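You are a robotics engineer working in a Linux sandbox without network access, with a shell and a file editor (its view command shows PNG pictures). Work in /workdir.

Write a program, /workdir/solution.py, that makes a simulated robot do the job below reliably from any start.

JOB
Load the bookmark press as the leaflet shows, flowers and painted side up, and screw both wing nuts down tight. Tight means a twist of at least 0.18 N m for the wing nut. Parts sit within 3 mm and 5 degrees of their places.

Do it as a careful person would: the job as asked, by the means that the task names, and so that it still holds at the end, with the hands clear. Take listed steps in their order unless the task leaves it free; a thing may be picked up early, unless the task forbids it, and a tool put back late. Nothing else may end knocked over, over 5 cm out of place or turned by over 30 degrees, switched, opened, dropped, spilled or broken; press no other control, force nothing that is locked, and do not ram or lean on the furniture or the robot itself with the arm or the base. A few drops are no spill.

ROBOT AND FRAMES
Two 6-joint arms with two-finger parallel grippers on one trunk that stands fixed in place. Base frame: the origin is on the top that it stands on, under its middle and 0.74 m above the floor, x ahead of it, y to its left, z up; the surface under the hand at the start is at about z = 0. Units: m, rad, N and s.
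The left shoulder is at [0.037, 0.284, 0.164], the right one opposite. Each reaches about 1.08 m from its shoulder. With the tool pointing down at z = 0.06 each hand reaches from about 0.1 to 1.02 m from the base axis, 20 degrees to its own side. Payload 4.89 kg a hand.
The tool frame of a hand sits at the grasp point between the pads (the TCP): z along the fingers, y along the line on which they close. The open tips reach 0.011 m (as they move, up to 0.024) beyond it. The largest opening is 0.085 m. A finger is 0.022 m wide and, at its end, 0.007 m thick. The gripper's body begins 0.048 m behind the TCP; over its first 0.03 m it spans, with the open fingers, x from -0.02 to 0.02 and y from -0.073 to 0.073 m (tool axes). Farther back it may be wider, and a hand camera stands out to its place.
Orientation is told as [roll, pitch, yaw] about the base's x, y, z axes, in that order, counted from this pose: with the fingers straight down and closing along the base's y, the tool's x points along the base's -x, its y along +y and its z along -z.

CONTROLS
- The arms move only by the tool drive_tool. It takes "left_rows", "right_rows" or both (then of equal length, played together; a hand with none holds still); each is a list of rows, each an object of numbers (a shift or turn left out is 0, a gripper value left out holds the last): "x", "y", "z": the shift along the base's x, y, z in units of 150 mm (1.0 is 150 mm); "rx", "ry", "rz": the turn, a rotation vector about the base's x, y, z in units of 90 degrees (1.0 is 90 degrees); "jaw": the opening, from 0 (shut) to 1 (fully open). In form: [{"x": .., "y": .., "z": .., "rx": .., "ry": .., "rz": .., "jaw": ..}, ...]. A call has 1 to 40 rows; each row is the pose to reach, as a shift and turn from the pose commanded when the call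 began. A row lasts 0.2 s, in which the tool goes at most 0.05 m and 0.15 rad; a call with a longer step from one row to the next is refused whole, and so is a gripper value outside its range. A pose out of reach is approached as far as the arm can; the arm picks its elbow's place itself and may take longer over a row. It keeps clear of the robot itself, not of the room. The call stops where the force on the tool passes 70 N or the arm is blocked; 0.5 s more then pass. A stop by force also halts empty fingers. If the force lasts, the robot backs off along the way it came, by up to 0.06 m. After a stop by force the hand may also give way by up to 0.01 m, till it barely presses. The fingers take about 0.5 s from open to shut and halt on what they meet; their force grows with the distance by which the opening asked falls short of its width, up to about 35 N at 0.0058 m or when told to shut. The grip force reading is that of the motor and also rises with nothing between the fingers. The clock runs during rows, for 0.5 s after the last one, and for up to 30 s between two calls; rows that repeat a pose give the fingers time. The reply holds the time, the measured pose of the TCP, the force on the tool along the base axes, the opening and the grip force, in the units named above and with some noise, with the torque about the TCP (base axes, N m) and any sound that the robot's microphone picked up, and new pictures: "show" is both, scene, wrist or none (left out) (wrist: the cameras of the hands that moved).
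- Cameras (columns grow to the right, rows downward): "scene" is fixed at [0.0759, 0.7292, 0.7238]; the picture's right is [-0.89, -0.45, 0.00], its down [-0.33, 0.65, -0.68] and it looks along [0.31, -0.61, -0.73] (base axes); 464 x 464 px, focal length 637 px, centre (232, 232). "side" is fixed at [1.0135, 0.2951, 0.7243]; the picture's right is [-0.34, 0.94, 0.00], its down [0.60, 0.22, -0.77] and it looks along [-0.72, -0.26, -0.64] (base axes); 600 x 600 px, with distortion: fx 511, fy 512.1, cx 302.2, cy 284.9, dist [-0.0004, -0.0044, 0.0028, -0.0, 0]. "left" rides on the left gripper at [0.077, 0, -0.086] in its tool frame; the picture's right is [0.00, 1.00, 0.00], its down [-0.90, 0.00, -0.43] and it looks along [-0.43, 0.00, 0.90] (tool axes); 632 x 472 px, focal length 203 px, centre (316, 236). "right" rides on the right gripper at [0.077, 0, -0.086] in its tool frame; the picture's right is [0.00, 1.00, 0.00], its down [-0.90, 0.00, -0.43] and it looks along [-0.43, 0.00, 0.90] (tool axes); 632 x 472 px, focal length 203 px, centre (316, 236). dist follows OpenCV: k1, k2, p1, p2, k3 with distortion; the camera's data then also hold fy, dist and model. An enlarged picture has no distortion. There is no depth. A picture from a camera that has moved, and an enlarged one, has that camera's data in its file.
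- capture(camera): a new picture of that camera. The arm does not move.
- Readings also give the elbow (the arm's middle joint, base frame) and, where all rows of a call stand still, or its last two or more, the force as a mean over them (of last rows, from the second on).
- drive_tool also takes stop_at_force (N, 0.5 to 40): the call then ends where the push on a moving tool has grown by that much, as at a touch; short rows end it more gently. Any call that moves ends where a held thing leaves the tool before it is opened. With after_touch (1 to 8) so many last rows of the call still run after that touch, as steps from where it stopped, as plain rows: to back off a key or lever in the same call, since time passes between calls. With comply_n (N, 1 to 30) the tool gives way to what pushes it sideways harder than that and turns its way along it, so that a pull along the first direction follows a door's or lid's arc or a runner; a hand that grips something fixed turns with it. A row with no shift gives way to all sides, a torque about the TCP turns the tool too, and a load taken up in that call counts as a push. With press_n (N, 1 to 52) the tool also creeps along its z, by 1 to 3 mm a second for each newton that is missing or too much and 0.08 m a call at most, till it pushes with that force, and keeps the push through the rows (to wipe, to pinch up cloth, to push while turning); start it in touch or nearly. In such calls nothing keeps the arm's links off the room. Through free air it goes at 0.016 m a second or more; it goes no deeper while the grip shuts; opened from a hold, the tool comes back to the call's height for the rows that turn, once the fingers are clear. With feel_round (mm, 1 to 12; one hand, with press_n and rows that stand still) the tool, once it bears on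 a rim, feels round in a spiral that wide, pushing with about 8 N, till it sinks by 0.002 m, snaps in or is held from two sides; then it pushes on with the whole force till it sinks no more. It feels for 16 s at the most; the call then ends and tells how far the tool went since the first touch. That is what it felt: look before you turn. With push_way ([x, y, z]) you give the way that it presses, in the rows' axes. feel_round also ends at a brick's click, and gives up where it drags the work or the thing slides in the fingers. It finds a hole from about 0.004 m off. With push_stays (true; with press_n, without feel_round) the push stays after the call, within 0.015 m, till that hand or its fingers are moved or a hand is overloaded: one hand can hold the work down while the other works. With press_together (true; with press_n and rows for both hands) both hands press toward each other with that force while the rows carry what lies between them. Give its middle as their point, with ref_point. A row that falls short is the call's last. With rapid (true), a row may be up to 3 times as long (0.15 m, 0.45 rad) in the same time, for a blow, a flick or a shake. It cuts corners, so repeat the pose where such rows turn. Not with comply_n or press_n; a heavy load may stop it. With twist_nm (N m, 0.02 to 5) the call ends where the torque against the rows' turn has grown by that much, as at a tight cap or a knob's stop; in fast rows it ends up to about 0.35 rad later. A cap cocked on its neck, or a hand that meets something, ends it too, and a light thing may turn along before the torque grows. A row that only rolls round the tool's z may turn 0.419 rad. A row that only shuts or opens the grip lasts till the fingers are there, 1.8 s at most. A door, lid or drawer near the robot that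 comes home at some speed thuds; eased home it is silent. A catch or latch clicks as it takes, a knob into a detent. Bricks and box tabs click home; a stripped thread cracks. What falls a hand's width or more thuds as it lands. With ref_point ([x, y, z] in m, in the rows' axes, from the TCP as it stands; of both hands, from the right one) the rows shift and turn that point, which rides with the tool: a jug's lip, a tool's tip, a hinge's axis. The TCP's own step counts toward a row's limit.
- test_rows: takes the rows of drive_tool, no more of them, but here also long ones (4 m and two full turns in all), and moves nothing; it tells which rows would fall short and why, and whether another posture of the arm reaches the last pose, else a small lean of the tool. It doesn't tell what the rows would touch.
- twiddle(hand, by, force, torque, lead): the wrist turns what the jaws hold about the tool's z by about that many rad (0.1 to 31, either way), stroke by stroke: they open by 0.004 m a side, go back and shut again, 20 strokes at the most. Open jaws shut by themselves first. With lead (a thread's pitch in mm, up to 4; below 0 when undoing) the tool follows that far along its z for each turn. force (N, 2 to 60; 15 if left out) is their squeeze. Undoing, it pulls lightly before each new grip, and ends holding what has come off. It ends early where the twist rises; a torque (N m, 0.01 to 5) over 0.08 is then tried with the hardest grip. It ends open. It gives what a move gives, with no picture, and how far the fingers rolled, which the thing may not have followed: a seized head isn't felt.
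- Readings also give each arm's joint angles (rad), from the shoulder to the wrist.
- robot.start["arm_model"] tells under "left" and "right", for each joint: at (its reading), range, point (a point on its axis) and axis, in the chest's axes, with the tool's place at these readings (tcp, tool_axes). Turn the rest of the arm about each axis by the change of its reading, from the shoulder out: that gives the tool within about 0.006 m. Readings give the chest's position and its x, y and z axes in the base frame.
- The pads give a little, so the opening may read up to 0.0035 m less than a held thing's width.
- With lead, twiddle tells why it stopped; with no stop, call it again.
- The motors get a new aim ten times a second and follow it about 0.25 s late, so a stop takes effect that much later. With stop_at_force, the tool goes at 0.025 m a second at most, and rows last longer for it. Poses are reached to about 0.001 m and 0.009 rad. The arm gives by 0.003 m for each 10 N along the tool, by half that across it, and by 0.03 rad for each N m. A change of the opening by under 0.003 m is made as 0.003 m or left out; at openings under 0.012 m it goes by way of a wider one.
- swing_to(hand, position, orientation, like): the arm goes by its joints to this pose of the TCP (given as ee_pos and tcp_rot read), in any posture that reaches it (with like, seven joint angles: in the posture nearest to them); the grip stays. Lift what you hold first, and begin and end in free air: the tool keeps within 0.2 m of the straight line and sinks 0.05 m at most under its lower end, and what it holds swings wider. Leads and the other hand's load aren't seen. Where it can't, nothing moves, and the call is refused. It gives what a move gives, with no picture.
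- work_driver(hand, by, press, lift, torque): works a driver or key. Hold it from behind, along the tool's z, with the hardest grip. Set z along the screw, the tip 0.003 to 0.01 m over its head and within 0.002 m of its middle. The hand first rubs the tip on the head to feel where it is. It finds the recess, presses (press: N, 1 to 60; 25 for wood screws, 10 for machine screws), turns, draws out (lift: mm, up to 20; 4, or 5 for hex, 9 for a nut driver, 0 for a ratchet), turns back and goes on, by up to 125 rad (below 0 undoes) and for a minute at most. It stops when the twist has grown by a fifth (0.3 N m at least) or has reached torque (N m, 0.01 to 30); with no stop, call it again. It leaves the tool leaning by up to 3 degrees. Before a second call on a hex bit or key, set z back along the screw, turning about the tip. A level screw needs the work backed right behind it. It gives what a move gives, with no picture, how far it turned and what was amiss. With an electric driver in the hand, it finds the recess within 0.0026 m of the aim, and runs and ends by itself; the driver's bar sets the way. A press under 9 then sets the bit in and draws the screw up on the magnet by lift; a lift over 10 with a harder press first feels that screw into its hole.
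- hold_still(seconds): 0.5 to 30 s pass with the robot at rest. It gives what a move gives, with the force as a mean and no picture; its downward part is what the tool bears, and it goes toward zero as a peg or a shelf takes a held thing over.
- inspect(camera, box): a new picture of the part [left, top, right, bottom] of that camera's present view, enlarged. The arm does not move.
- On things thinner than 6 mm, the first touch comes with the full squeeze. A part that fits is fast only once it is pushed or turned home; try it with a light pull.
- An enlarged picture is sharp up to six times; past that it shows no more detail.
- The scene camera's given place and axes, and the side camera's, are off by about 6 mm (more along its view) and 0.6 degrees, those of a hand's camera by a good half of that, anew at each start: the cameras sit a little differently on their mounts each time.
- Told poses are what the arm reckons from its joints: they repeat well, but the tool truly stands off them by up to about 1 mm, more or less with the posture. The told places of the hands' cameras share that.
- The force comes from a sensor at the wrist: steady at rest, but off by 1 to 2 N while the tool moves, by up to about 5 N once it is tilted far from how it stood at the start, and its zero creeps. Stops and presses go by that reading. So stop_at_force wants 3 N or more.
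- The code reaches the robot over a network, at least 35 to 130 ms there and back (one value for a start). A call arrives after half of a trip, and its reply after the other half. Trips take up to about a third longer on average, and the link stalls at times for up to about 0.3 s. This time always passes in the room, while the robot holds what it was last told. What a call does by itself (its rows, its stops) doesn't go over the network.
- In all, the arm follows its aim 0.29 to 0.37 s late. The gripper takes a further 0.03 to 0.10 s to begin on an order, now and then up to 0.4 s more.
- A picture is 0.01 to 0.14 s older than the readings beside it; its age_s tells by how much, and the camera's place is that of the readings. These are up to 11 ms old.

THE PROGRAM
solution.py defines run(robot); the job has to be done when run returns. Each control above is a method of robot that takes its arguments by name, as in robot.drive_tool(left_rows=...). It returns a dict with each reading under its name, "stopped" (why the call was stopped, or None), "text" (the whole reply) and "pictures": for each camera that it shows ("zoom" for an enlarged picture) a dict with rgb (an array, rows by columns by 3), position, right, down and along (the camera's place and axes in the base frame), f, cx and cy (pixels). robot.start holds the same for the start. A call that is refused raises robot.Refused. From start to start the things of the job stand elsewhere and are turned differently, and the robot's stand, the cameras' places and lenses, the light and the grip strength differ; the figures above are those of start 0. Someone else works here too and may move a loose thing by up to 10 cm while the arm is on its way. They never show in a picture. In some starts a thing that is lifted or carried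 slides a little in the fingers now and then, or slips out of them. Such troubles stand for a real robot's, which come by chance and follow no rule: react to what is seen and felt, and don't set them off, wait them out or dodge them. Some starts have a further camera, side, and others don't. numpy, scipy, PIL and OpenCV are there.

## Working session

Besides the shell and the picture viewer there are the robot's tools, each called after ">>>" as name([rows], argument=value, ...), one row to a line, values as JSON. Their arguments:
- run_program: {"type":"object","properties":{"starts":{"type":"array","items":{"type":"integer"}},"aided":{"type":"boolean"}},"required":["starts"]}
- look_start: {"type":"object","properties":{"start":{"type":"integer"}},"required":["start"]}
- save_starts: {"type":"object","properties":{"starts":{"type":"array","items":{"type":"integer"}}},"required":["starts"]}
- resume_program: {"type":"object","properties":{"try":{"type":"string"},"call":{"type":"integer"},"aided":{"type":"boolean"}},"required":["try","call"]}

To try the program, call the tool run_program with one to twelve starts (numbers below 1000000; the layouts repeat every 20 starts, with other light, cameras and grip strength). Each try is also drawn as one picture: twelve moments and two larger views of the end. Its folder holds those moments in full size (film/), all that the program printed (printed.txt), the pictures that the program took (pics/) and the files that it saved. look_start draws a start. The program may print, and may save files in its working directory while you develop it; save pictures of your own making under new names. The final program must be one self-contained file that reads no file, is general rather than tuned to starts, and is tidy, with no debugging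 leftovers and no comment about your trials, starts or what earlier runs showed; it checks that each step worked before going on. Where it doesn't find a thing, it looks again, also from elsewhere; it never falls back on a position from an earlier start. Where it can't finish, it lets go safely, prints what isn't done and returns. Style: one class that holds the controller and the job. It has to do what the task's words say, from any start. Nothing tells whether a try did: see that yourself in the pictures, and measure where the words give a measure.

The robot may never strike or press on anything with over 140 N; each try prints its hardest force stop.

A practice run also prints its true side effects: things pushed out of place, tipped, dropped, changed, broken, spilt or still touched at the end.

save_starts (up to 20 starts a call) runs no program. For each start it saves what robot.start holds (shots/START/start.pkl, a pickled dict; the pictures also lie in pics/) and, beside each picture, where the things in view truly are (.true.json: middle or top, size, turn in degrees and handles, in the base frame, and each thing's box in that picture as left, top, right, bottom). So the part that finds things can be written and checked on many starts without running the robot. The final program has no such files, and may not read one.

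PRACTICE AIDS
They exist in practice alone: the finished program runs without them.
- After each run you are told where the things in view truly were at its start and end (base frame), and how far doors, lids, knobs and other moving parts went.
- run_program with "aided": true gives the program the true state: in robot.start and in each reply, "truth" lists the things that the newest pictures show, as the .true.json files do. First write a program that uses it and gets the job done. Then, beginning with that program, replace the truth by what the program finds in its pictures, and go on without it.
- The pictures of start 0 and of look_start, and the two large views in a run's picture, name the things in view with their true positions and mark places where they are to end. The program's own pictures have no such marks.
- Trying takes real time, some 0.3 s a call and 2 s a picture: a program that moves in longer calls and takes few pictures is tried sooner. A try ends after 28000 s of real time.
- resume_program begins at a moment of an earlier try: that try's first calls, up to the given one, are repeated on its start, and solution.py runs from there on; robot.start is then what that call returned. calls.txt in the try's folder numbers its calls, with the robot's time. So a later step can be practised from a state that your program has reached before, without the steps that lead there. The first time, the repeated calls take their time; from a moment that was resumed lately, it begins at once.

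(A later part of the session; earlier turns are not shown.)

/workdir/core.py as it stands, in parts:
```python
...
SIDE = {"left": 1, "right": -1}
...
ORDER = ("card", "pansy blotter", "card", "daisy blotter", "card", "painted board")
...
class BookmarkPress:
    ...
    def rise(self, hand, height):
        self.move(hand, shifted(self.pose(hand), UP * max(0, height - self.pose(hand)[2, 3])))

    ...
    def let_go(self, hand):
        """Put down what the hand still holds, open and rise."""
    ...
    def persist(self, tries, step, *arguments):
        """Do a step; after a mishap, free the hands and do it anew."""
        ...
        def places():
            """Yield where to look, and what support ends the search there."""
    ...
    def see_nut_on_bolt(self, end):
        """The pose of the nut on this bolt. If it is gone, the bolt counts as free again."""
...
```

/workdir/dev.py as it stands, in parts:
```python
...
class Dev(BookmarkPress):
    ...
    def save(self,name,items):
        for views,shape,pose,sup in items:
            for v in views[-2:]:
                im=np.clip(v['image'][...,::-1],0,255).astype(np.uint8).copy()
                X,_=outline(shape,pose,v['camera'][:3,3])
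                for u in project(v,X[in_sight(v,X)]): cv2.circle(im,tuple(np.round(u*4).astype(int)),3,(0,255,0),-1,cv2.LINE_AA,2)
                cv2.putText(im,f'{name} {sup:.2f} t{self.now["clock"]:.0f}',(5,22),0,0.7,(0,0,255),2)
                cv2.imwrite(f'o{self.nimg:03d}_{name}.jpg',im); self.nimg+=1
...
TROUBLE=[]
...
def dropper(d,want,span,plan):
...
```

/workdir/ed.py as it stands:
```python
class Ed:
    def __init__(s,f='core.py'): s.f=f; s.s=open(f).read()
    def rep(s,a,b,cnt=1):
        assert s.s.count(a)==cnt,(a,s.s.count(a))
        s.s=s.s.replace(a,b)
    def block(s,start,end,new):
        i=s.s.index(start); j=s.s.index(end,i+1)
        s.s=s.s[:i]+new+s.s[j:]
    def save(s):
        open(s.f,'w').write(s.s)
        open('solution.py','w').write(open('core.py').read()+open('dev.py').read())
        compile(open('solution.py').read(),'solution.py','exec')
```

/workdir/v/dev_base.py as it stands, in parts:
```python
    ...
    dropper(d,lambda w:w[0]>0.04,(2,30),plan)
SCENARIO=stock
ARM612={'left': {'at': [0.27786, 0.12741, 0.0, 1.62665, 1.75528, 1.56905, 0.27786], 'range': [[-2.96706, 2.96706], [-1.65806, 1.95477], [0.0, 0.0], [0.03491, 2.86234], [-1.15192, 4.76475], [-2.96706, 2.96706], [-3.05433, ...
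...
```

>>> resume_program(try="059_start703", call=395, aided=true)

```text
start 703: the program ran to its end; ended at 663 s after 51 calls; force stops 0; side effects: none; picture: runs/061_start703/film.png
truly, at the start (base frame, m): bookmark press base middle [0.352, 0.046, 0.031], turned 134.0 degrees; corrugated card middle [0.337, 0.251, 0.021], turned 0.0 degrees; pansy blotter middle [0.379, -0.305, 0.022], turned 15.0 degrees; corrugated card middle [0.357, -0.224, 0.021], turned 15.0 degrees; daisy blotter middle [0.336, 0.419, 0.022], turned 0.0 degrees; corrugated card middle [0.336, 0.335, 0.021], turned 0.0 degrees; painted press board middle [0.335, -0.143, 0.025], turned 15.0 degrees; wing nut middle [0.171, 0.272, 0.016], turned -18.0 degrees; wing nut middle [0.162, -0.167, 0.016], turned -58.0 degrees; bookmark press leaflet middle [0.61, 0.073, 0.133], turned -89.0 degrees; card rest board middle [0.303, 0.335, 0.01], turned -90.0 degrees; pencil sharpener crank middle [0.937, -0.21, 0.119], turned to -0.0 degrees (shut 0.0, open 360.0); brush washer plug middle [0.824, 0.2, 0.06], turned 90.0 degrees; pencil sharpener shavings tray middle [0.876, -0.21, 0.021], slid to 0.0 (shut 0.0, open 0.055); blotter rest board middle [0.325, -0.233, 0.01], turned -75.0 degrees; brush washer cord middle [0.863, 0.195, 0.009]
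truly, at the end (base frame, m): bookmark press base middle [0.35, 0.044, 0.031], turned 134.0 degrees; corrugated card middle [0.351, 0.044, 0.031], turned -46.0 degrees; pansy blotter middle [0.35, 0.043, 0.026], turned -46.0 degrees; corrugated card middle [0.351, 0.044, 0.022], turned -46.0 degrees; daisy blotter middle [0.351, 0.044, 0.035], turned -46.0 degrees; corrugated card middle [0.35, 0.045, 0.04], turned -46.0 degrees; painted press board middle [0.335, -0.143, 0.025], turned 15.0 degrees; wing nut middle [0.174, 0.271, 0.016], turned -18.0 degrees; wing nut middle [0.161, -0.164, 0.015], turned -58.0 degrees; bookmark press leaflet middle [0.615, 0.073, 0.133], turned -89.0 degrees; blotter rest board middle [0.325, -0.233, 0.01], turned -75.0 degrees; card rest board middle [0.303, 0.335, 0.01], turned -90.0 degrees
truly, parts that move: pencil sharpener crank turns from 0 (shut) to 360 (open) degrees: -0 at the start, -0 to -0 on the way, -0 at the end; pencil sharpener shavings tray slides from 0 (shut) to 55 (open) mm: 0 at the start, 0 to 0 on the way, 0 at the end
DONE
```

```bash
cd /workdir && cp core.py v/core_061.py && cp v/dev_base.py dev.py && cat > e1.py <<'E'
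from ed import Ed
e=Ed('dev.py')
e.rep('SCENARIO=stock','''def nutdrops(d):
    def plan(st,rng):
        for hand in SIDE: d.rise(hand,0.34)
        d.persist(3,d.take_stock); out=[]
        def notight(end): d.see_nut_on_bolt(end); d.tight.add(end)
        d.tighten=notight
        try:
            for kind in ORDER:
                d.last_place=None
                if d.places[kind]:
                    d.free_rails.insert(0,d.places[kind].pop()); d.last_place=d.free_rails[0][:3,3]
                d.persist(12,d.lay,kind)
            d.last_place=None
            while len(d.tight)<2:
                st['left']=2; n=len(TROUBLE)
                d.persist(12,d.fasten); out.append((len(TROUBLE)-n,2-st['left']))
        except RuntimeError as e: out.append('FAILED '+str(e))
        for hand in SIDE: d.let_go(hand)
        print(out); del TROUBLE[:]
    dropper(d,lambda w:w[1]<0.04 and w[0]>0.008,(1,24),plan)
SCENARIO=nutdrops''')
e.save()
E
python3 e1.py
```

```text
(no output)
```

>>> run_program(starts=[722,724,726,729,731,733,736,738], aided=true)

```text
start 722: the program ran to its end; ended at 946 s after 709 calls; force stops 0; side effects: none; picture: runs/062_start722/film.png
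truly, at the start (base frame, m): bookmark press base middle [0.371, 0.034, 0.031], turned 104.0 degrees; corrugated card middle [0.349, 0.265, 0.021], turned -1.0 degrees; pansy blotter middle [0.388, -0.319, 0.022], turned 0.0 degrees; corrugated card middle [0.388, -0.235, 0.021], turned 0.0 degrees; daisy blotter middle [0.353, 0.433, 0.022], turned -1.0 degrees; corrugated card middle [0.351, 0.349, 0.021], turned -1.0 degrees; painted press board middle [0.388, -0.151, 0.025], turned 0.0 degrees; wing nut middle [0.396, 0.192, 0.007], turned -10.0 degrees; wing nut middle [0.193, -0.153, 0.007], turned -105.0 degrees; bookmark press leaflet middle [0.608, 0.044, 0.133], turned -90.0 degrees; blotter rest board middle [0.355, -0.235, 0.01], turned -90.0 degrees; bud vase middle [0.85, 0.0, 0.067], turned 0.0 degrees; card rest board middle [0.318, 0.35, 0.01], turned -91.0 degrees; pencil sharpener crank middle [0.937, -0.21, 0.119], turned to -0.0 degrees (shut 0.0, open 360.0)
truly, at the end (base frame, m): bookmark press base middle [0.371, 0.034, 0.031], turned 104.0 degrees; corrugated card middle [0.37, 0.034, 0.04], turned -75.0 degrees; pansy blotter middle [0.372, 0.035, 0.026], turned -76.0 degrees; corrugated card middle [0.371, 0.034, 0.022], turned -76.0 degrees; daisy blotter middle [0.371, 0.034, 0.035], turned -75.0 degrees; corrugated card middle [0.371, 0.034, 0.031], turned -75.0 degrees; painted press board middle [0.371, 0.033, 0.048], turned -76.0 degrees; wing nut middle [0.352, 0.11, 0.068], turned -174.0 degrees; wing nut middle [0.391, -0.041, 0.068], turned 6.0 degrees; bookmark press leaflet middle [0.608, 0.044, 0.133], turned -90.0 degrees; card rest board middle [0.318, 0.35, 0.01], turned -91.0 degrees; blotter rest board middle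 [0.355, -0.235, 0.01], turned -90.0 degrees
truly, parts that move: pencil sharpener crank turns from 0 (shut) to 360 (open) degrees: -0 at the start, -0 to -0 on the way, -0 at the end
[(3, 2), (1, 1)]

start 724: the program ran to its end; ended at 980 s after 756 calls; force stops 0; side effects: none; picture: runs/062_start724/film.png
truly, at the start (base frame, m): bookmark press base middle [0.368, 0.092, 0.031], turned -54.0 degrees; corrugated card middle [0.388, 0.251, 0.021], turned 0.0 degrees; pansy blotter middle [0.373, -0.318, 0.022], turned -3.0 degrees; corrugated card middle [0.378, -0.234, 0.021], turned -3.0 degrees; daisy blotter middle [0.388, 0.419, 0.022], turned 0.0 degrees; corrugated card middle [0.388, 0.335, 0.021], turned 0.0 degrees; painted press board middle [0.384, -0.15, 0.025], turned -3.0 degrees; wing nut middle [0.171, 0.224, 0.007], turned 10.0 degrees; wing nut middle [0.163, -0.176, 0.007], turned -170.0 degrees; bookmark press leaflet middle [0.607, 0.05, 0.133], turned -90.0 degrees; card rest board middle [0.355, 0.335, 0.01], turned -90.0 degrees; blotter rest board middle [0.346, -0.232, 0.01], turned -93.0 degrees; bud vase middle [0.85, 0.0, 0.067], turned 0.0 degrees
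truly, at the end (base frame, m): bookmark press base middle [0.367, 0.092, 0.031], turned -54.0 degrees; corrugated card middle [0.367, 0.093, 0.04], turned -54.0 degrees; pansy blotter middle [0.367, 0.092, 0.026], turned -54.0 degrees; corrugated card middle [0.368, 0.092, 0.022], turned -54.0 degrees; daisy blotter middle [0.367, 0.092, 0.035], turned -54.0 degrees; corrugated card middle [0.367, 0.092, 0.031], turned -54.0 degrees; painted press board middle [0.368, 0.091, 0.048], turned -54.0 degrees; wing nut middle [0.322, 0.155, 0.068], turned 5.0 degrees; wing nut middle [0.413, 0.029, 0.068], turned -173.0 degrees; card rest board middle [0.355, 0.335, 0.01], turned -90.0 degrees; bookmark press leaflet middle [0.607, 0.05, 0.133], turned -90.0 degrees; blotter rest board middle [0.346, -0.232, 0.01], turned -93.0 degrees
[(3, 2), (2, 2)]

start 726: the program ran to its end; ended at 1280 s after 934 calls; force stops 0; side effects: none; picture: runs/062_start726/film.png
truly, at the start (base frame, m): bookmark press base middle [0.324, -0.051, 0.031], turned 126.0 degrees; corrugated card middle [0.313, 0.173, 0.021], turned 1.0 degrees; pansy blotter middle [0.338, -0.419, 0.022], turned 0.0 degrees; corrugated card middle [0.338, -0.335, 0.021], turned 0.0 degrees; daisy blotter middle [0.311, 0.341, 0.022], turned 1.0 degrees; corrugated card middle [0.312, 0.257, 0.021], turned 1.0 degrees; painted press board middle [0.338, -0.251, 0.025], turned 0.0 degrees; wing nut middle [0.182, 0.004, 0.007], turned -53.0 degrees; wing nut middle [0.142, -0.227, 0.007], turned -46.0 degrees; bookmark press leaflet middle [0.569, -0.049, 0.133], turned -91.0 degrees; brush washer plug middle [0.774, 0.1, 0.06], turned 90.0 degrees; bud vase middle [0.8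, -0.1, 0.067], turned 0.0 degrees; brush washer cord middle [0.813, 0.095, 0.009]; blotter rest board middle [0.305, -0.335, 0.01], turned -90.0 degrees; paint tube middle [0.89, -0.11, 0.064], turned 90.0 degrees; brush washer bowl middle [0.91, 0.102, 0.083], turned 90.0 degrees
truly, at the end (base frame, m): bookmark press base middle [0.324, -0.051, 0.031], turned 126.0 degrees; corrugated card middle [0.324, -0.051, 0.031], turned -54.0 degrees; pansy blotter middle [0.324, -0.051, 0.026], turned -54.0 degrees; corrugated card middle [0.324, -0.05, 0.022], turned -54.0 degrees; daisy blotter middle [0.323, -0.051, 0.035], turned -54.0 degrees; corrugated card middle [0.323, -0.051, 0.04], turned -54.0 degrees; painted press board middle [0.324, -0.051, 0.048], turned -54.0 degrees; wing nut middle [0.37, -0.114, 0.068], turned -175.0 degrees; wing nut middle [0.278, 0.012, 0.068], turned 6.0 degrees; bookmark press leaflet middle [0.569, -0.049, 0.133], turned -91.0 degrees; card rest board middle [0.279, 0.257, 0.01], turned -89.0 degrees; blotter rest board middle [0.305, -0.335, 0.01], turned -90.0 degrees; lid rest board middle [0.505, 0.05, -0.164], turned -90.0 degrees
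truly, parts that move: pencil sharpener crank turns from 0 (shut) to 360 (open) degrees: -0 at the start, -0 to -0 on the way, -0 at the end
[(3, 2), (4, 2)]

start 729: the program ran to its end; ended at 564 s after 350 calls; force stops 0; side effects: none; picture: runs/062_start729/film.png
truly, at the start (base frame, m): bookmark press base middle [0.27, -0.071, 0.031], turned -2.0 degrees; corrugated card middle [0.33, 0.154, 0.021], turned 2.0 degrees; pansy blotter middle [0.338, -0.419, 0.022], turned 0.0 degrees; corrugated card middle [0.338, -0.335, 0.021], turned 0.0 degrees; daisy blotter middle [0.325, 0.322, 0.022], turned 2.0 degrees; corrugated card middle [0.327, 0.238, 0.021], turned 2.0 degrees; painted press board middle [0.338, -0.251, 0.025], turned 0.0 degrees; wing nut middle [0.115, 0.159, 0.007], turned 87.0 degrees; wing nut middle [0.386, -0.481, 0.007], turned -144.0 degrees; bookmark press leaflet middle [0.557, -0.05, 0.133], turned -90.0 degrees; brush washer plug middle [0.774, 0.1, 0.06], turned 90.0 degrees; bud vase middle [0.8, -0.1, 0.067], turned 0.0 degrees; card rest board middle [0.294, 0.237, 0.01], turned -88.0 degrees; blotter rest board middle [0.305, -0.335, 0.01], turned -90.0 degrees; lid rest board middle [0.505, 0.05, -0.164], turned -90.0 degrees; brush washer cord middle [0.813, 0.095, 0.009]
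truly, at the end (base frame, m): bookmark press base middle [0.27, -0.071, 0.031], turned -2.0 degrees; corrugated card middle [0.33, 0.154, 0.021], turned 2.0 degrees; pansy blotter middle [0.338, -0.419, 0.022], turned 0.0 degrees; corrugated card middle [0.338, -0.335, 0.021], turned 0.0 degrees; daisy blotter middle [0.325, 0.322, 0.022], turned 2.0 degrees; corrugated card middle [0.327, 0.238, 0.021], turned 2.0 degrees; painted press board middle [0.338, -0.251, 0.025], turned 0.0 degrees; wing nut middle [0.115, 0.159, 0.007], turned 87.0 degrees; wing nut middle [0.386, -0.481, 0.007], turned -144.0 degrees; blotter rest board middle [0.305, -0.335, 0.01], turned -90.0 degrees; bookmark press leaflet middle [0.557, -0.05, 0.133], turned -90.0 degrees; lantern base middle [0.582, -0.46, -0.163], turned -90.0 degrees
truly, parts that move: pencil sharpener shavings tray slides from 0 (shut) to 55 (open) mm: 0 at the start, 0 to 0 on the way, 0 at the end
['FAILED the right hand has no clear way']

start 731: the program ran to its end; ended at 1093 s after 831 calls; force stops 0; side effects: none; picture: runs/062_start731/film.png
truly, at the start (base frame, m): bookmark press base middle [0.329, -0.005, 0.031], turned -142.0 degrees; corrugated card middle [0.328, 0.192, 0.021], turned -2.0 degrees; pansy blotter middle [0.376, -0.353, 0.022], turned 11.0 degrees; corrugated card middle [0.36, -0.27, 0.021], turned 11.0 degrees; daisy blotter middle [0.335, 0.36, 0.022], turned -2.0 degrees; corrugated card middle [0.332, 0.276, 0.021], turned -2.0 degrees; painted press board middle [0.345, -0.188, 0.025], turned 11.0 degrees; wing nut middle [0.461, 0.115, 0.007], turned -151.0 degrees; wing nut middle [0.231, -0.36, 0.016], turned 126.0 degrees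; bookmark press leaflet middle [0.607, 0.0, 0.133], turned -90.0 degrees; bud vase middle [0.85, -0.05, 0.067], turned 0.0 degrees; pencil sharpener crank middle [0.937, -0.26, 0.119], turned to -0.0 degrees (shut 0.0, open 360.0); blotter rest board middle [0.328, -0.276, 0.01], turned -79.0 degrees; brush washer cord middle [0.863, 0.145, 0.009]
truly, at the end (base frame, m): bookmark press base middle [0.329, -0.005, 0.031], turned -141.0 degrees; corrugated card middle [0.329, -0.005, 0.031], turned 39.0 degrees; pansy blotter middle [0.328, -0.004, 0.026], turned 39.0 degrees; corrugated card middle [0.328, -0.005, 0.022], turned 38.0 degrees; daisy blotter middle [0.328, -0.005, 0.035], turned 39.0 degrees; corrugated card middle [0.329, -0.005, 0.04], turned 39.0 degrees; painted press board middle [0.329, -0.005, 0.048], turned 39.0 degrees; wing nut middle [0.39, 0.044, 0.068], turned -175.0 degrees; wing nut middle [0.268, -0.054, 0.068], turned 5.0 degrees; blotter rest board middle [0.328, -0.277, 0.01], turned -79.0 degrees; bookmark press leaflet middle [0.607, 0.0, 0.133], turned -90.0 degrees; card rest board middle [0.299, 0.278, 0.01], turned -92.0 degrees
truly, parts that move: pencil sharpener crank turns from 0 (shut) to 360 (open) degrees: -0 at the start, -0 to -0 on the way, -0 at the end
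[(3, 2), (3, 2)]

start 733: the program ran to its end; ended at 1210 s after 818 calls; force stops 0; side effects: none; picture: runs/062_start733/film.png
truly, at the start (base frame, m): bookmark press base middle [0.332, 0.079, 0.031], turned -82.0 degrees; corrugated card middle [0.376, 0.26, 0.021], turned -1.0 degrees; pansy blotter middle [0.363, -0.317, 0.022], turned 20.0 degrees; corrugated card middle [0.334, -0.238, 0.021], turned 20.0 degrees; daisy blotter middle [0.378, 0.428, 0.022], turned -1.0 degrees; corrugated card middle [0.377, 0.344, 0.021], turned -1.0 degrees; painted press board middle [0.306, -0.159, 0.025], turned 20.0 degrees; wing nut middle [0.172, 0.196, 0.007], turned 88.0 degrees; wing nut middle [0.239, -0.349, 0.016], turned 21.0 degrees; bookmark press leaflet middle [0.611, 0.044, 0.133], turned -90.0 degrees; blotter rest board middle [0.303, -0.249, 0.01], turned -70.0 degrees; brush washer plug middle [0.824, 0.2, 0.06], turned 90.0 degrees; card rest board middle [0.344, 0.344, 0.01], turned -91.0 degrees; lantern base middle [0.632, -0.36, -0.163], turned -90.0 degrees
truly, at the end (base frame, m): bookmark press base middle [0.331, 0.079, 0.031], turned -82.0 degrees; corrugated card middle [0.33, 0.079, 0.031], turned -82.0 degrees; pansy blotter middle [0.331, 0.079, 0.026], turned -82.0 degrees; corrugated card middle [0.331, 0.079, 0.022], turned -82.0 degrees; daisy blotter middle [0.33, 0.079, 0.035], turned -82.0 degrees; corrugated card middle [0.33, 0.079, 0.04], turned -82.0 degrees; painted press board middle [0.331, 0.079, 0.048], turned -82.0 degrees; wing nut middle [0.342, 0.002, 0.068], turned -175.0 degrees; wing nut middle [0.32, 0.156, 0.068], turned -175.0 degrees; bookmark press leaflet middle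 [0.611, 0.044, 0.133], turned -90.0 degrees; blotter rest board middle [0.303, -0.249, 0.01], turned -70.0 degrees; card rest board middle [0.344, 0.344, 0.01], turned -91.0 degrees; lid rest board middle [0.555, 0.15, -0.164], turned -90.0 degrees
truly, parts that move: mailer right inner wall turns from 90 (shut) to 0 (open) degrees: 0 at the start, 0 to 0 on the way, 0 at the end
[(2, 2), (2, 2)]

start 736: the program ran to its end; ended at 2580 s after 2191 calls; force stops 0; side effects: none; picture: runs/062_start736/film.png
truly, at the start (base frame, m): bookmark press base middle [0.294, 0.111, 0.031], turned 143.0 degrees; corrugated card middle [0.305, 0.299, 0.021], turned -4.0 degrees; pansy blotter middle [0.324, -0.263, 0.022], turned 14.0 degrees; corrugated card middle [0.305, -0.181, 0.021], turned 14.0 degrees; daisy blotter middle [0.318, 0.467, 0.022], turned -4.0 degrees; corrugated card middle [0.311, 0.383, 0.021], turned -4.0 degrees; painted press board middle [0.285, -0.1, 0.025], turned 14.0 degrees; wing nut middle [0.168, 0.342, 0.016], turned -74.0 degrees; wing nut middle [0.111, -0.112, 0.016], turned -52.0 degrees; bookmark press leaflet middle [0.567, 0.098, 0.133], turned -91.0 degrees; pencil sharpener crank middle [0.887, -0.16, 0.119], turned to -0.0 degrees (shut 0.0, open 360.0); blotter rest board middle [0.272, -0.189, 0.01], turned -76.0 degrees; bud vase middle [0.8, 0.05, 0.067], turned 0.0 degrees; card rest board middle [0.278, 0.386, 0.01], turned -94.0 degrees
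truly, at the end (base frame, m): bookmark press base middle [0.294, 0.111, 0.031], turned 143.0 degrees; corrugated card middle [0.295, 0.112, 0.04], turned -37.0 degrees; pansy blotter middle [0.294, 0.111, 0.026], turned -37.0 degrees; corrugated card middle [0.294, 0.111, 0.022], turned -37.0 degrees; daisy blotter middle [0.294, 0.111, 0.035], turned -37.0 degrees; corrugated card middle [0.294, 0.111, 0.031], turned -37.0 degrees; painted press board middle [0.295, 0.112, 0.048], turned -37.0 degrees; wing nut middle [0.356, 0.064, 0.068], turned -176.0 degrees; wing nut middle [0.232, 0.158, 0.068], turned -175.0 degrees; card rest board middle [0.278, 0.386, 0.01], turned -94.0 degrees; bookmark press leaflet middle [0.567, 0.098, 0.133], turned -91.0 degrees; blotter rest board middle [0.274, -0.191, 0.01], turned -76.0 degrees
truly, parts that move: pencil sharpener crank turns from 0 (shut) to 360 (open) degrees: -0 at the start, -0 to -0 on the way, -0 at the end
[(3, 2), (10, 2)]

start 738: the program ran to its end; ended at 748 s after 582 calls; force stops 0; side effects: none; picture: runs/062_start738/film.png
truly, at the start (base frame, m): bookmark press base middle [0.317, 0.001, 0.031], turned 125.0 degrees; corrugated card middle [0.309, 0.182, 0.021], turned 5.0 degrees; pansy blotter middle [0.338, -0.369, 0.022], turned 0.0 degrees; corrugated card middle [0.338, -0.285, 0.021], turned 0.0 degrees; daisy blotter middle [0.293, 0.349, 0.022], turned 5.0 degrees; corrugated card middle [0.301, 0.265, 0.021], turned 5.0 degrees; painted press board middle [0.338, -0.201, 0.025], turned 0.0 degrees; wing nut middle [0.12, 0.19, 0.007], turned 161.0 degrees; wing nut middle [0.115, -0.17, 0.007], turned 121.0 degrees; bookmark press leaflet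 middle [0.565, -0.04, 0.133], turned -91.0 degrees; bud vase middle [0.8, -0.05, 0.067], turned 0.0 degrees; blotter rest board middle [0.305, -0.285, 0.01], turned -90.0 degrees; brush washer bowl middle [0.91, 0.152, 0.083], turned 90.0 degrees; brush washer scrub mat middle [0.91, 0.15, 0.057], turned to -0.0 degrees (shut 0.0, open 360.0); paint tube middle [0.89, -0.06, 0.064], turned 90.0 degrees; brush washer middle [0.929, 0.15, 0.026], turned 90.0 degrees
truly, at the end (base frame, m): bookmark press base middle [0.318, 0.0, 0.031], turned 125.0 degrees; corrugated card middle [0.318, 0.0, 0.031], turned -55.0 degrees; pansy blotter middle [0.317, 0.0, 0.026], turned -55.0 degrees; corrugated card middle [0.318, -0.001, 0.022], turned -55.0 degrees; daisy blotter middle [0.318, -0.001, 0.035], turned -55.0 degrees; corrugated card middle [0.318, 0.0, 0.04], turned -55.0 degrees; painted press board middle [0.318, -0.001, 0.048], turned -55.0 degrees; wing nut middle [0.273, 0.064, 0.068], turned 6.0 degrees; wing nut middle [0.362, -0.064, 0.068], turned 5.0 degrees; card rest board middle [0.268, 0.262, 0.01], turned -85.0 degrees; bookmark press leaflet middle [0.565, -0.04, 0.133], turned -91.0 degrees; blotter rest board middle [0.305, -0.285, 0.01], turned -90.0 degrees; lid rest board middle [0.505, 0.1, -0.164], turned -90.0 degrees
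truly, parts that move: brush washer scrub mat turns from 0 (shut) to 360 (open) degrees: -0 at the start, -0 to -0 on the way, -0 at the end
[(3, 2), (0, 0)]
```

```bash
cd /workdir && grep -v TRUTH runs/062_start729/log.txt | cut -c1-200 | head -70; tail -1 runs/062_start729/log.txt; head -12 runs/062_start729/tests.txt | cut -c1-330; wc -l runs/062_start729/tests.txt
```

```text
 2.8 take_stock
   -> find_slabs card (([331.0 237.7 15.3 h1.6 t0.5] 0.625) ([332.6 153.2 15.6 h1.7 t0.7] 0.5978)) [0.62, 0.6, 0.29, 0.26] 
   -> find_slabs card (([330.7 237.7 17.6 h1.6 t0.1] 0.6056) ([334.0 155.1 24.7 h1.1 t0.3] 0.5367)) [0.61, 0.54, 0.25, 0.23] 
   -> find_slabs card (([326.6 156.6 31.1 h1.7 t0.1] 0.4715)) [0.47, 0.36, 0.35, 0.33] 
   -> find_slabs daisy blotter (([328.4 322.2 18.8 h1.4 t0.4] 0.7323)) [0.73, 0.53, 0.48, 0.41] 
   -> find_slabs daisy blotter (([328.7 321.9 19.9 h1.5 t0.3] 0.7288)) [0.73, 0.49, 0.47, 0.45] 
   -> find_slabs daisy blotter (([322.4 319.8 33.0 h1.3 t0.2] 0.4691)) [0.47, 0.41, 0.37, 0.37] 
   -> find_slabs card (([325.8 234.0 16.3 h1.4 t0.5] 0.5923) ([327.6 149.5 16.6 h1.1 t0.6] 0.5623)) [0.59, 0.56, 0.49, 0.32] 
   -> find_slabs card (([325.7 234.6 18.6 h1.4 t0.3] 0.5925) ([327.7 151.2 19.3 h1.5 t0.3] 0.5596)) [0.59, 0.56, 0.48, 0.36] 
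   -> find_slabs card (([330.4 264.6 32.4 h1.4 t0.2] 0.5153)) [0.52, 0.47, 0.44, 0.35] 
   -> find_slabs daisy blotter (([323.5 318.9 19.4 h1.4 t0.1] 0.7894)) [0.79, 0.55, 0.54, 0.46] 
   -> find_slabs daisy blotter (([323.4 318.9 20.4 h1.4 t0.5] 0.7974)) [0.8, 0.51, 0.5, 0.38] 
   -> find_slabs daisy blotter (([329.2 318.5 31.8 h1.3 t0.5] 0.4663)) [0.47, 0.33, 0.27, 0.26] 
   -> find_slabs daisy blotter (([329.4 321.2 19.7 h1.3 t0.4] 0.6271)) [0.63, 0.38] 
   -> find_slabs card (([331.1 238.6 16.4 h1.2 t0.7] 0.6206)) [0.62] 
   -> find_slabs card (([333.2 153.9 17.0 h1.4 t0.7] 0.6415)) [0.64] 
   -> find_slabs daisy blotter (([328.5 322.0 19.4 h1.3 t0.3] 0.7379)) [0.74] 
   -> find_slabs card (([330.8 237.7 15.7 h1.5 t0.7] 0.6369)) [0.64] 
   -> find_slabs card (([332.4 153.4 16.3 h1.7 t1.0] 0.6029)) [0.6] 
   -> find_slabs daisy blotter (([323.7 325.3 19.9 h1.2 t0.2] 0.6704)) [0.67] 
   -> find_slabs card (([325.7 241.9 17.5 h1.4 t0.0] 0.6665)) [0.67, 0.26] 
   -> find_slabs card (([327.5 157.6 18.2 h1.5 t0.3] 0.6129)) [0.61] 
   -> find_slabs daisy blotter (([323.3 318.9 20.2 h1.4 t0.7] 0.7951)) [0.8] 
   -> find_slabs card (([325.7 234.2 17.1 h1.4 t0.2] 0.5986)) [0.6, 0.18] 
   -> find_slabs card (([327.3 150.2 17.7 h1.7 t0.4] 0.5691)) [0.57] 
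   -> find_slabs daisy blotter (([323.8 319.2 19.3 h1.3 t0.4] 0.8692)) [0.87] 
   -> find_slabs card (([326.1 235.0 17.2 h1.4 t0.3] 0.6166)) [0.62, 0.22] 
   -> find_slabs card (([327.8 151.5 17.9 h1.7 t0.4] 0.582)) [0.58] 
   -> find_slabs daisy blotter (([328.8 322.1 19.3 h1.3 t0.2] 0.6224)) [0.62] 
   -> find_slabs card (([330.5 238.2 17.9 h1.4 t0.1] 0.7394)) [0.74] 
   -> find_slabs card (([332.5 154.0 17.7 h1.4 t0.3] 0.5328)) [0.53] 
   -> find_slabs daisy blotter (([324.7 324.7 19.8 h1.0 t0.3] 0.6229)) [0.62] 
   -> find_slabs card (([326.7 242.0 17.7 h1.4 t0.3] 0.6139)) [0.61, 0.22] 
   -> find_slabs card (([328.6 157.8 17.9 h1.4 t0.3] 0.6748)) [0.67, 0.42] 
   -> find_slabs card (([329.8 153.9 22.9 h1.8 t0.0] 0.6389) ([327.1 238.4 22.2 h1.8 t0.3] 0.6197)) [0.64, 0.62, 0.46, 0.3] 
   -> find_slabs daisy blotter (([324.7 321.2 24.7 h1.9 t0.5] 0.6303)) [0.63, 0.4, 0.38, 0.35] 
   -> find_slabs pansy blotter (([480.2 64.1 23.7 h90.3 t0.2] 0.5172)) [0.52, 0.38, 0.34, 0.31] 
   -> find_slabs card (([327.2 237.8 21.7 h1.9 t0.2] 0.6314) ([329.5 153.7 22.2 h2.0 t0.4] 0.6008)) [0.63, 0.6, 0.27, 0.26] 
   -> find_slabs daisy blotter (([324.4 322.1 24.5 h1.8 t0.3] 0.7374)) [0.74, 0.53, 0.49, 0.42] 
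   -> find_slabs card (([327.7 238.0 22.7 h1.8 t0.2] 0.6176) ([330.0 154.5 23.1 h2.0 t0.4] 0.5843)) [0.62, 0.58, 0.31, 0.27] 
   -> find_slabs daisy blotter (([324.8 322.1 24.6 h1.7 t0.3] 0.8695)) [0.87, 0.54, 0.5, 0.47] 
   -> find_slabs card (([327.2 238.1 23.4 h1.7 t0.2] 0.7402) ([329.8 154.0 23.3 h1.7 t0.3] 0.5364)) [0.74, 0.54, 0.54, 0.47] 
   -> find_slabs daisy blotter (([325.0 321.9 24.6 h1.9 t0.6] 0.6304)) [0.63, 0.45, 0.45, 0.41] 
   -> find_slabs daisy blotter (([324.6 321.3 24.6 h1.7 t0.5] 0.6297)) [0.63] 
   -> find_slabs card (([327.1 238.4 22.2 h1.7 t0.2] 0.6207)) [0.62] 
   -> find_slabs card (([329.8 153.9 22.8 h1.7 t0.0] 0.6432)) [0.64] 
   -> find_slabs daisy blotter (([324.3 322.1 24.4 h1.7 t0.4] 0.7369)) [0.74, 0.59] 
   -> find_slabs card (([327.3 237.8 21.9 h1.9 t0.1] 0.6259)) [0.63] 
   -> find_slabs card (([329.6 153.6 22.2 h1.8 t0.3] 0.6012)) [0.6] 
   -> find_slabs daisy blotter (([324.3 321.9 24.6 h1.7 t0.3] 0.6744)) [0.67] 
   -> find_slabs card (([327.0 238.2 23.0 h1.8 t0.3] 0.6711)) [0.67] 
   -> find_slabs card (([329.4 154.1 23.7 h1.8 t0.5] 0.6253)) [0.63] 
   -> find_slabs daisy blotter (([324.5 322.1 25.3 h1.7 t0.5] 0.7961)) [0.8] 
   -> find_slabs card (([327.6 237.6 22.6 h1.7 t0.5] 0.5964)) [0.6] 
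   -> find_slabs card (([329.7 153.7 22.9 h1.8 t0.0] 0.5708)) [0.57] 
   -> find_slabs daisy blotter (([324.8 322.1 24.6 h1.7 t0.4] 0.8697)) [0.87] 
   -> find_slabs card (([327.8 237.9 22.5 h1.7 t0.4] 0.6178)) [0.62, 0.21] 
   -> find_slabs card (([330.1 154.4 22.9 h1.9 t0.3] 0.5821)) [0.58, 0.37] 
   -> find_slabs daisy blotter (([324.8 321.9 24.6 h1.7 t0.3] 0.6284)) [0.63, 0.45] 
   -> find_slabs card (([327.3 238.1 23.4 h1.7 t0.3] 0.7401)) [0.74] 
   -> find_slabs card (([329.9 154.0 23.4 h1.6 t0.4] 0.5415)) [0.54, 0.35] 
   -> find_slabs daisy blotter (([325.0 321.5 24.3 h1.6 t0.3] 0.6334)) [0.63] 
   -> find_slabs card (([327.6 238.4 22.9 h1.8 t0.4] 0.6191)) [0.62] 
   -> find_slabs card (([329.9 154.2 23.1 h1.7 t0.3] 0.678)) [0.68] 
   -> find_slabs card (([338.4 -332.5 26.3 h-0.1 t0.2] 0.7445)) [0.74, 0.32, 0.3, 0.29] 
   -> find_slabs card (([336.7 -332.5 29.9 h-0.1 t0.2] 0.6022)) [0.6, 0.34, 0.31, 0.31] 
   -> find_slabs painted board (([337.0 -243.9 23.8 h-0.1 t0.2] 0.5251)) [0.53, 0.42, 0.41, 0.37] 
   -> find_slabs painted board (([338.8 -248.4 34.9 h-0.2 t0.3] 0.7518)) [0.75, 0.52, 0.5, 0.47] 
   -> find_slabs painted board (([339.0 -248.6 35.9 h-0.1 t0.1] 0.7387)) [0.74, 0.49, 0.48, 0.42] 
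   -> find_slabs pansy blotter (([337.0 -418.8 20.0 h-0.1 t1.0] 0.5228)) [0.52, 0.4, 0.39, 0.35] 
mount {'left': [79.3, -0.1, -91.2], 'right': [77.2, -3.1, -82.2]} boards ['[293.9 237.2 -0.0 h1.7 t0.0]', '[304.9 -335.0 -0.0 h0.0 t0.0]'] leaflet [458.0 -46.0 0.0 h0.0 t0.0] cpu 52.994794261
0 runs/062_start729/tests.txt
```

View /workdir/runs/062_start729/film.png

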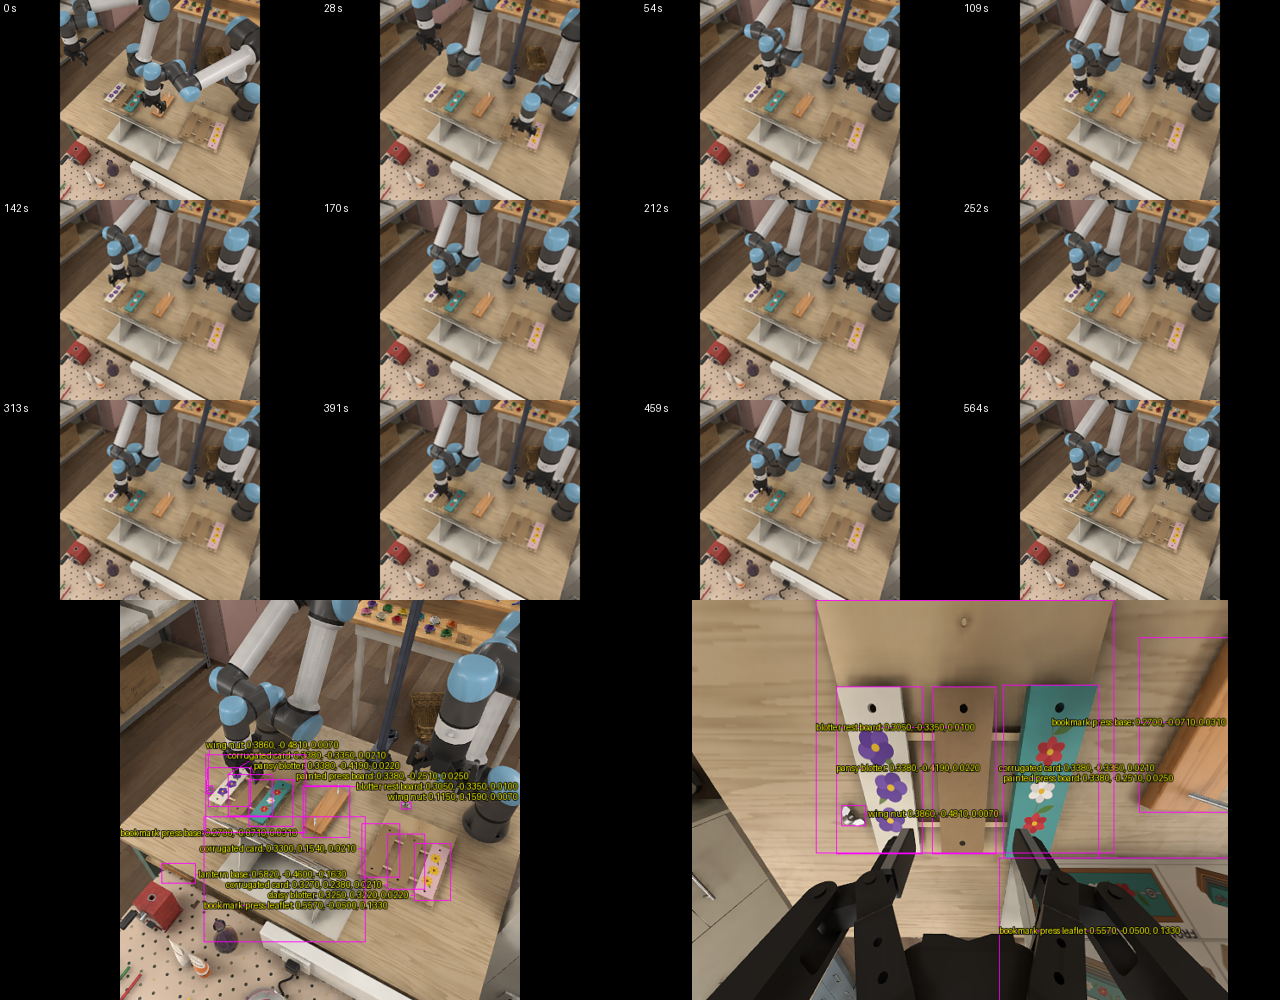

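```bash
cd /workdir && grep -v "TRUTH" runs/062_start729/log.txt | awk '/lay card/{f=1} f' | cut -c1-220 | head -50
```

```text
 64.4 lay card
   64.4 find_sheet card
     -> find_slabs card (([338.5 -335.3 23.1 h0.1 t0.6] 0.6839)) [0.73, 0.69, 0.68, 0.68] 
     TINT spot_sheet card [(46, 0.004, 0.013, 0.0), (46, 0.004, 0.012, 0.0)]
     spot [338.4 -335.4 23.0 h0.1 t0.0] 0.68
   -> find_sheet  [338.4 -335.4 23.0 h0.1 t0.0]  
   102.5 take_sheet card [338.4 -335.4 23.0 h0.1 t0.0]
     -> find_slabs card (([338.0 -335.6 22.7 h-0.1 t0.1] 0.7401)) [0.74] 
     . 116.9 {'stop_at_force': 3}  [0.3462, -0.3359, 0.033] -0.002 F [0.2, 0.5, 0.6] Mz 0.04 w 0.064 []
     HOLD 0.056 33.5 3.4
   -> take_sheet  (right [8.0 0.4 12.2 h179.9 t179.8])  
   121.4 slip_on right card [8.0 0.4 12.2 h179.9 t179.8]
   !!! 121.4 slip_on the right hand has no clear way
 122.6 put_back right
   . 130.5 {'stop_at_force': 3}  [0.3468, -0.3352, 0.0357] -0.002 F [0.3, 0.2, 0.5] Mz 0.04 w 0.056 []
 133.4 lay card
   133.4 find_sheet card
     -> find_slabs card (([338.9 -335.2 22.9 h-0.2 t0.5] 0.6822)) [0.71, 0.68, 0.68, 0.67] 
     TINT spot_sheet card [(46, 0.004, 0.013, 0.0), (46, 0.004, 0.014, 0.0)]
     spot [339.0 -335.2 23.0 h-0.2 t0.0] 0.68
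   -> find_sheet  [339.0 -335.2 23.0 h-0.2 t0.0]  
   141.6 take_sheet card [339.0 -335.2 23.0 h-0.2 t0.0]
     -> find_slabs card (([338.5 -335.1 22.8 h-0.1 t0.1] 0.7394)) [0.74] 
     . 156.1 {'stop_at_force': 3}  [0.3463, -0.3351, 0.0341] -0.005 F [0.4, -0.1, 0.6] Mz 0.02 w 0.0644 []
     HOLD 0.056 33.4 3.4
   -> take_sheet  (right [7.5 0.0 12.8 h179.8 t179.8])  
   160.7 slip_on right card [7.5 0.0 12.8 h179.8 t179.8]
   !!! 160.7 slip_on the right hand has no clear way
 161.9 put_back right
   . 169.8 {'stop_at_force': 3} row 26 (right hand): F by as mu [0.3459, -0.3356, 0.0359] -0.005 F [0.4, -0.2, 0.3] Mz 0.01 w 0.056 []
 172.7 lay card
   172.7 find_sheet card
     -> find_slabs card (([338.7 -335.6 22.9 h-0.2 t0.4] 0.6968)) [0.72, 0.7, 0.69, 0.69] 
     TINT spot_sheet card [(46, 0.006, 0.012, 0.0), (46, 0.004, 0.012, 0.0)]
     spot [338.7 -335.6 23.0 h-0.2 t0.0] 0.7
   -> find_sheet  [338.7 -335.6 23.0 h-0.2 t0.0]  
   181.3 take_sheet card [338.7 -335.6 23.0 h-0.2 t0.0]
     -> find_slabs card (([338.5 -335.8 22.9 h-0.1 t0.2] 0.7495)) [0.75] 
     . 195.8 {'stop_at_force': 3}  [0.3467, -0.3365, 0.0341] -0.003 F [0.3, 0.2, 0.3] Mz 0.03 w 0.0644 []
     HOLD 0.056 33.3 3.3
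   -> take_sheet  (right [8.2 0.7 13.3 h180.0 t179.6])  
   200.3 slip_on right card [8.2 0.7 13.3 h180.0 t179.6]
   !!! 200.3 slip_on the right hand has no clear way
 201.6 put_back right
   . 209.4 {'stop_at_force': 3}  [0.347, -0.3365, 0.0365] -0.003 F [0.5, 0.2, 1.0] Mz 0.05 w 0.056 []
 212.4 lay card
   212.4 find_sheet card
     -> find_slabs card (([339.1 -336.2 23.1 h-0.2 t0.2] 0.6745)) [0.71, 0.69, 0.67, 0.67] 
     TINT spot_sheet card [(46, 0.004, 0.013, 0.0), (46, 0.004, 0.013, 0.0)]
     spot [339.0 -336.2 23.0 h-0.2 t0.0] 0.67
```

```bash
cd /workdir && cat fake.py; grep -h "see_press" runs/062_start729/log.txt | head -3 | cut -c1-200; for r in $(ls -d runs/*start{9,109,309,409,709}); do echo $r $(grep -h -m1 "see_press" $r/log.txt 2>/dev/null| cut -c1-200); done
```

```text
import pickle, numpy as np
from core import *
class Fake:
    class Refused(Exception): pass
    def __init__(s,n): s.start=pickle.load(open(f'shots/{n}/start.pkl','rb'))
    def test_rows(s,**k): return {'text':''}
def make(n,press,leaf,boards):
    b=BookmarkPress(Fake(n)); b.now=dict(b.now)
    b.press=level(*press[:2],0,press[2]*DEG); b.stack=['base',*ORDER]; b.shapes['press']=press_shape(b.stack_top())
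    b.leaflet=level(*leaf,0); wedge = prism(np.array([[0, 0], [0.2, 0], [0.2, 0.27], [0.155, 0.27]]), -0.22, 0.22)
    b.stand = solids_at(wedge, b.leaflet @ frame(axes=rot([np.pi / 2, 0, 0])))
    b.boards={h:level(x,y,0,a*DEG)@level(0.033,0,0) for h,(x,y,a) in zip(('left','right'),boards)}
    b.middle=np.mean([v[1,3] for v in b.boards.values()]); b.places={}
    return b
def put(b,hand,goal):
    a=np.array(b.now[hand+'_joint angles'])
    for p in between(b.pose(hand),goal,0.03): a=b.joints_for(hand,a,p)
    b.now[hand+'_joint angles']=a; b.now[hand+'_ee_pos']=goal[:3,3]; b.now[hand+'_tcp_rot']=Rotation.from_matrix(goal[:3,:3]@DOWN).as_euler('xyz'); b.now[hand+'_grip_width']=0.044
def along(b,hand,path):
    a=np.array(b.now[hand+'_joint angles'])
    for p in path: a=b.joints_for(hand,a,p)
    b.now[hand+'_joint angles']=a; b.now[hand+'_ee_pos']=p[:3,3]; b.now[hand+'_tcp_rot']=Rotation.from_matrix(p[:3,:3]@DOWN).as_euler('xyz'); b.now[hand+'_grip_width']=0.032
   -> see_press  True [0.57, 0.53, 0.53, 0.51] [488.8 -152.2 0.0 h-90.0 t0.0]
runs/017_start9
runs/022_start9
runs/030_start9 -> see_press True [0.62, 0.62, 0.57, 0.57] [268.9 -70.6 0.0 h-2.0 t0.0]
runs/033_start9 -> see_press True [0.58, 0.58, 0.58, 0.58] [269.3 -70.7 0.0 h-2.0 t0.0]
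runs/035_start9 -> see_press True [0.59, 0.59, 0.58, 0.55] [269.6 -70.2 0.0 h-2.1 t0.0]
runs/040_start9 -> see_press True [0.64, 0.64, 0.58, 0.56] [269.7 -70.3 0.0 h-2.1 t0.0]
runs/041_start9 -> see_press True [0.58, 0.56, 0.56, 0.55] [269.5 -70.3 0.0 h-2.1 t0.0]
runs/047_start309
runs/050_start409
runs/051_start409 -> see_press True [0.55, 0.53, 0.53, 0.52] [269.4 -70.6 0.0 h-2.0 t0.0]ls: cannot access 'runs/*start109': No such file or directory
ls: cannot access 'runs/*start709': No such file or directory
```

>>> save_starts(starts=[729])

```text
shots/729: start.pkl, pics/000_scene.true.json, pics/000_right.true.json, pics/000_left.true.json, pics/000_side.true.json
```

```bash
cd /workdir && cat rp.py | head -50; ls runs/062_start729/pics | head -8; cat runs/062_start729/pics/$(ls runs/062_start729/pics | grep json | sed -n 6p); ls -d runs/0{4[7-9],5*,6*}_* | wc -l; head -30 runs/062_start729/calls.txt | tr '\n' ';'; df -h . | tail -1
```

```text
"""offline replay of the survey of a run"""
import json,glob,sys
from fake import *
def pic(f):
    p=json.load(open(f[:-4]+'.json')); p['rgb']=cv2.imread(f)[...,::-1].copy(); return p
def surveys(run):
    b=BookmarkPress(Fake(0)); b.now=dict(b.now); S={}
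    for hand in SIDE:
        S[hand]=[]
        for f in sorted(glob.glob(f'runs/{run}/pics/*_{hand}.png'),key=lambda f:int(f.split('/')[-1].split('_')[0]))[1:8]:
            p=pic(f); tool=told_pose(p)@inv(b.mount[hand])
            b.now[hand+'_ee_pos']=tool[:3,3]; b.now[hand+'_tcp_rot']=Rotation.from_matrix(tool[:3,:3]@DOWN).as_euler('xyz'); b.now[hand+'_grip_width']=0.085
            S[hand].append(b.view(hand,p))
    return b,S
def br(x): return None if x is None else ((x[:3,3]*1000).round().astype(int).tolist(),round(heading(x)/DEG),round(tilt(x)/DEG))
if __name__=='__main__':
    b,S=surveys(sys.argv[1])
    for hand,views in S.items():
        table = grid(np.arange(0.14, 0.46, 0.01), SIDE[hand] * np.arange(-0.1, 0.45, 0.01))
        b.wood[hand] = np.median(np.vstack([b.tints(view, table) for view in views[:4]]), 0)
    print(b.wood)
    border = grid(np.linspace(-0.088, 0.088, 23), (-0.022, 0.022))
    for kind,p in (('card',level(0.337,0.252,0.023,-7*DEG)),('card',level(0.348,0.335,0.023,-7*DEG)),('daisy blotter',level(0.358,0.419,0.024,-7*DEG))):
        for v in S['left']:
            q,s=fit([v],b.shapes[kind],p,STEADY,0.012); t=b.tints(v,apply(q,border))
            print(kind,br(q),round(float(s),2),len(t),np.median(t,0).round(3) if len(t) else None,b.coloured(v,kind,apply(q,border)))
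000_left.json
000_left.png
000_right.json
000_right.png
000_scene.json
000_scene.png
000_side.json
000_side.png
{"position": [0.2933, 0.2493, 0.3053], "right": [0.0003, 1.0, -0.0017], "down": [0.9029, 0.0004, 0.4299], "along": [0.4299, -0.0016, -0.9029], "f": 203.2, "cx": 316.0, "cy": 236.0, "age_s": 0.039}81
1 1.6 s drive_tool;2 2.8 s drive_tool;3 2.9 s test_rows;4 5.4 s drive_tool;5 6.6 s drive_tool;6 6.7 s test_rows;7 9.0 s drive_tool;8 9.1 s capture;9 9.3 s test_rows;10 11.1 s drive_tool;11 11.2 s capture;12 11.2 s test_rows;13 15.2 s drive_tool;14 15.3 s capture;15 15.4 s test_rows;16 22.2 s drive_tool;17 22.3 s capture;18 22.4 s test_rows;19 24.2 s drive_tool;20 24.3 s capture;21 24.4 s test_rows;22 28.3 s drive_tool;23 28.4 s capture;24 28.6 s test_rows;25 32.6 s drive_tool;26 32.7 s capture;27 32.9 s test_rows;28 36.9 s drive_tool;29 38.1 s drive_tool;30 38.2 s test_rows;/dev/vda        252G   19G   63G  23% /
```

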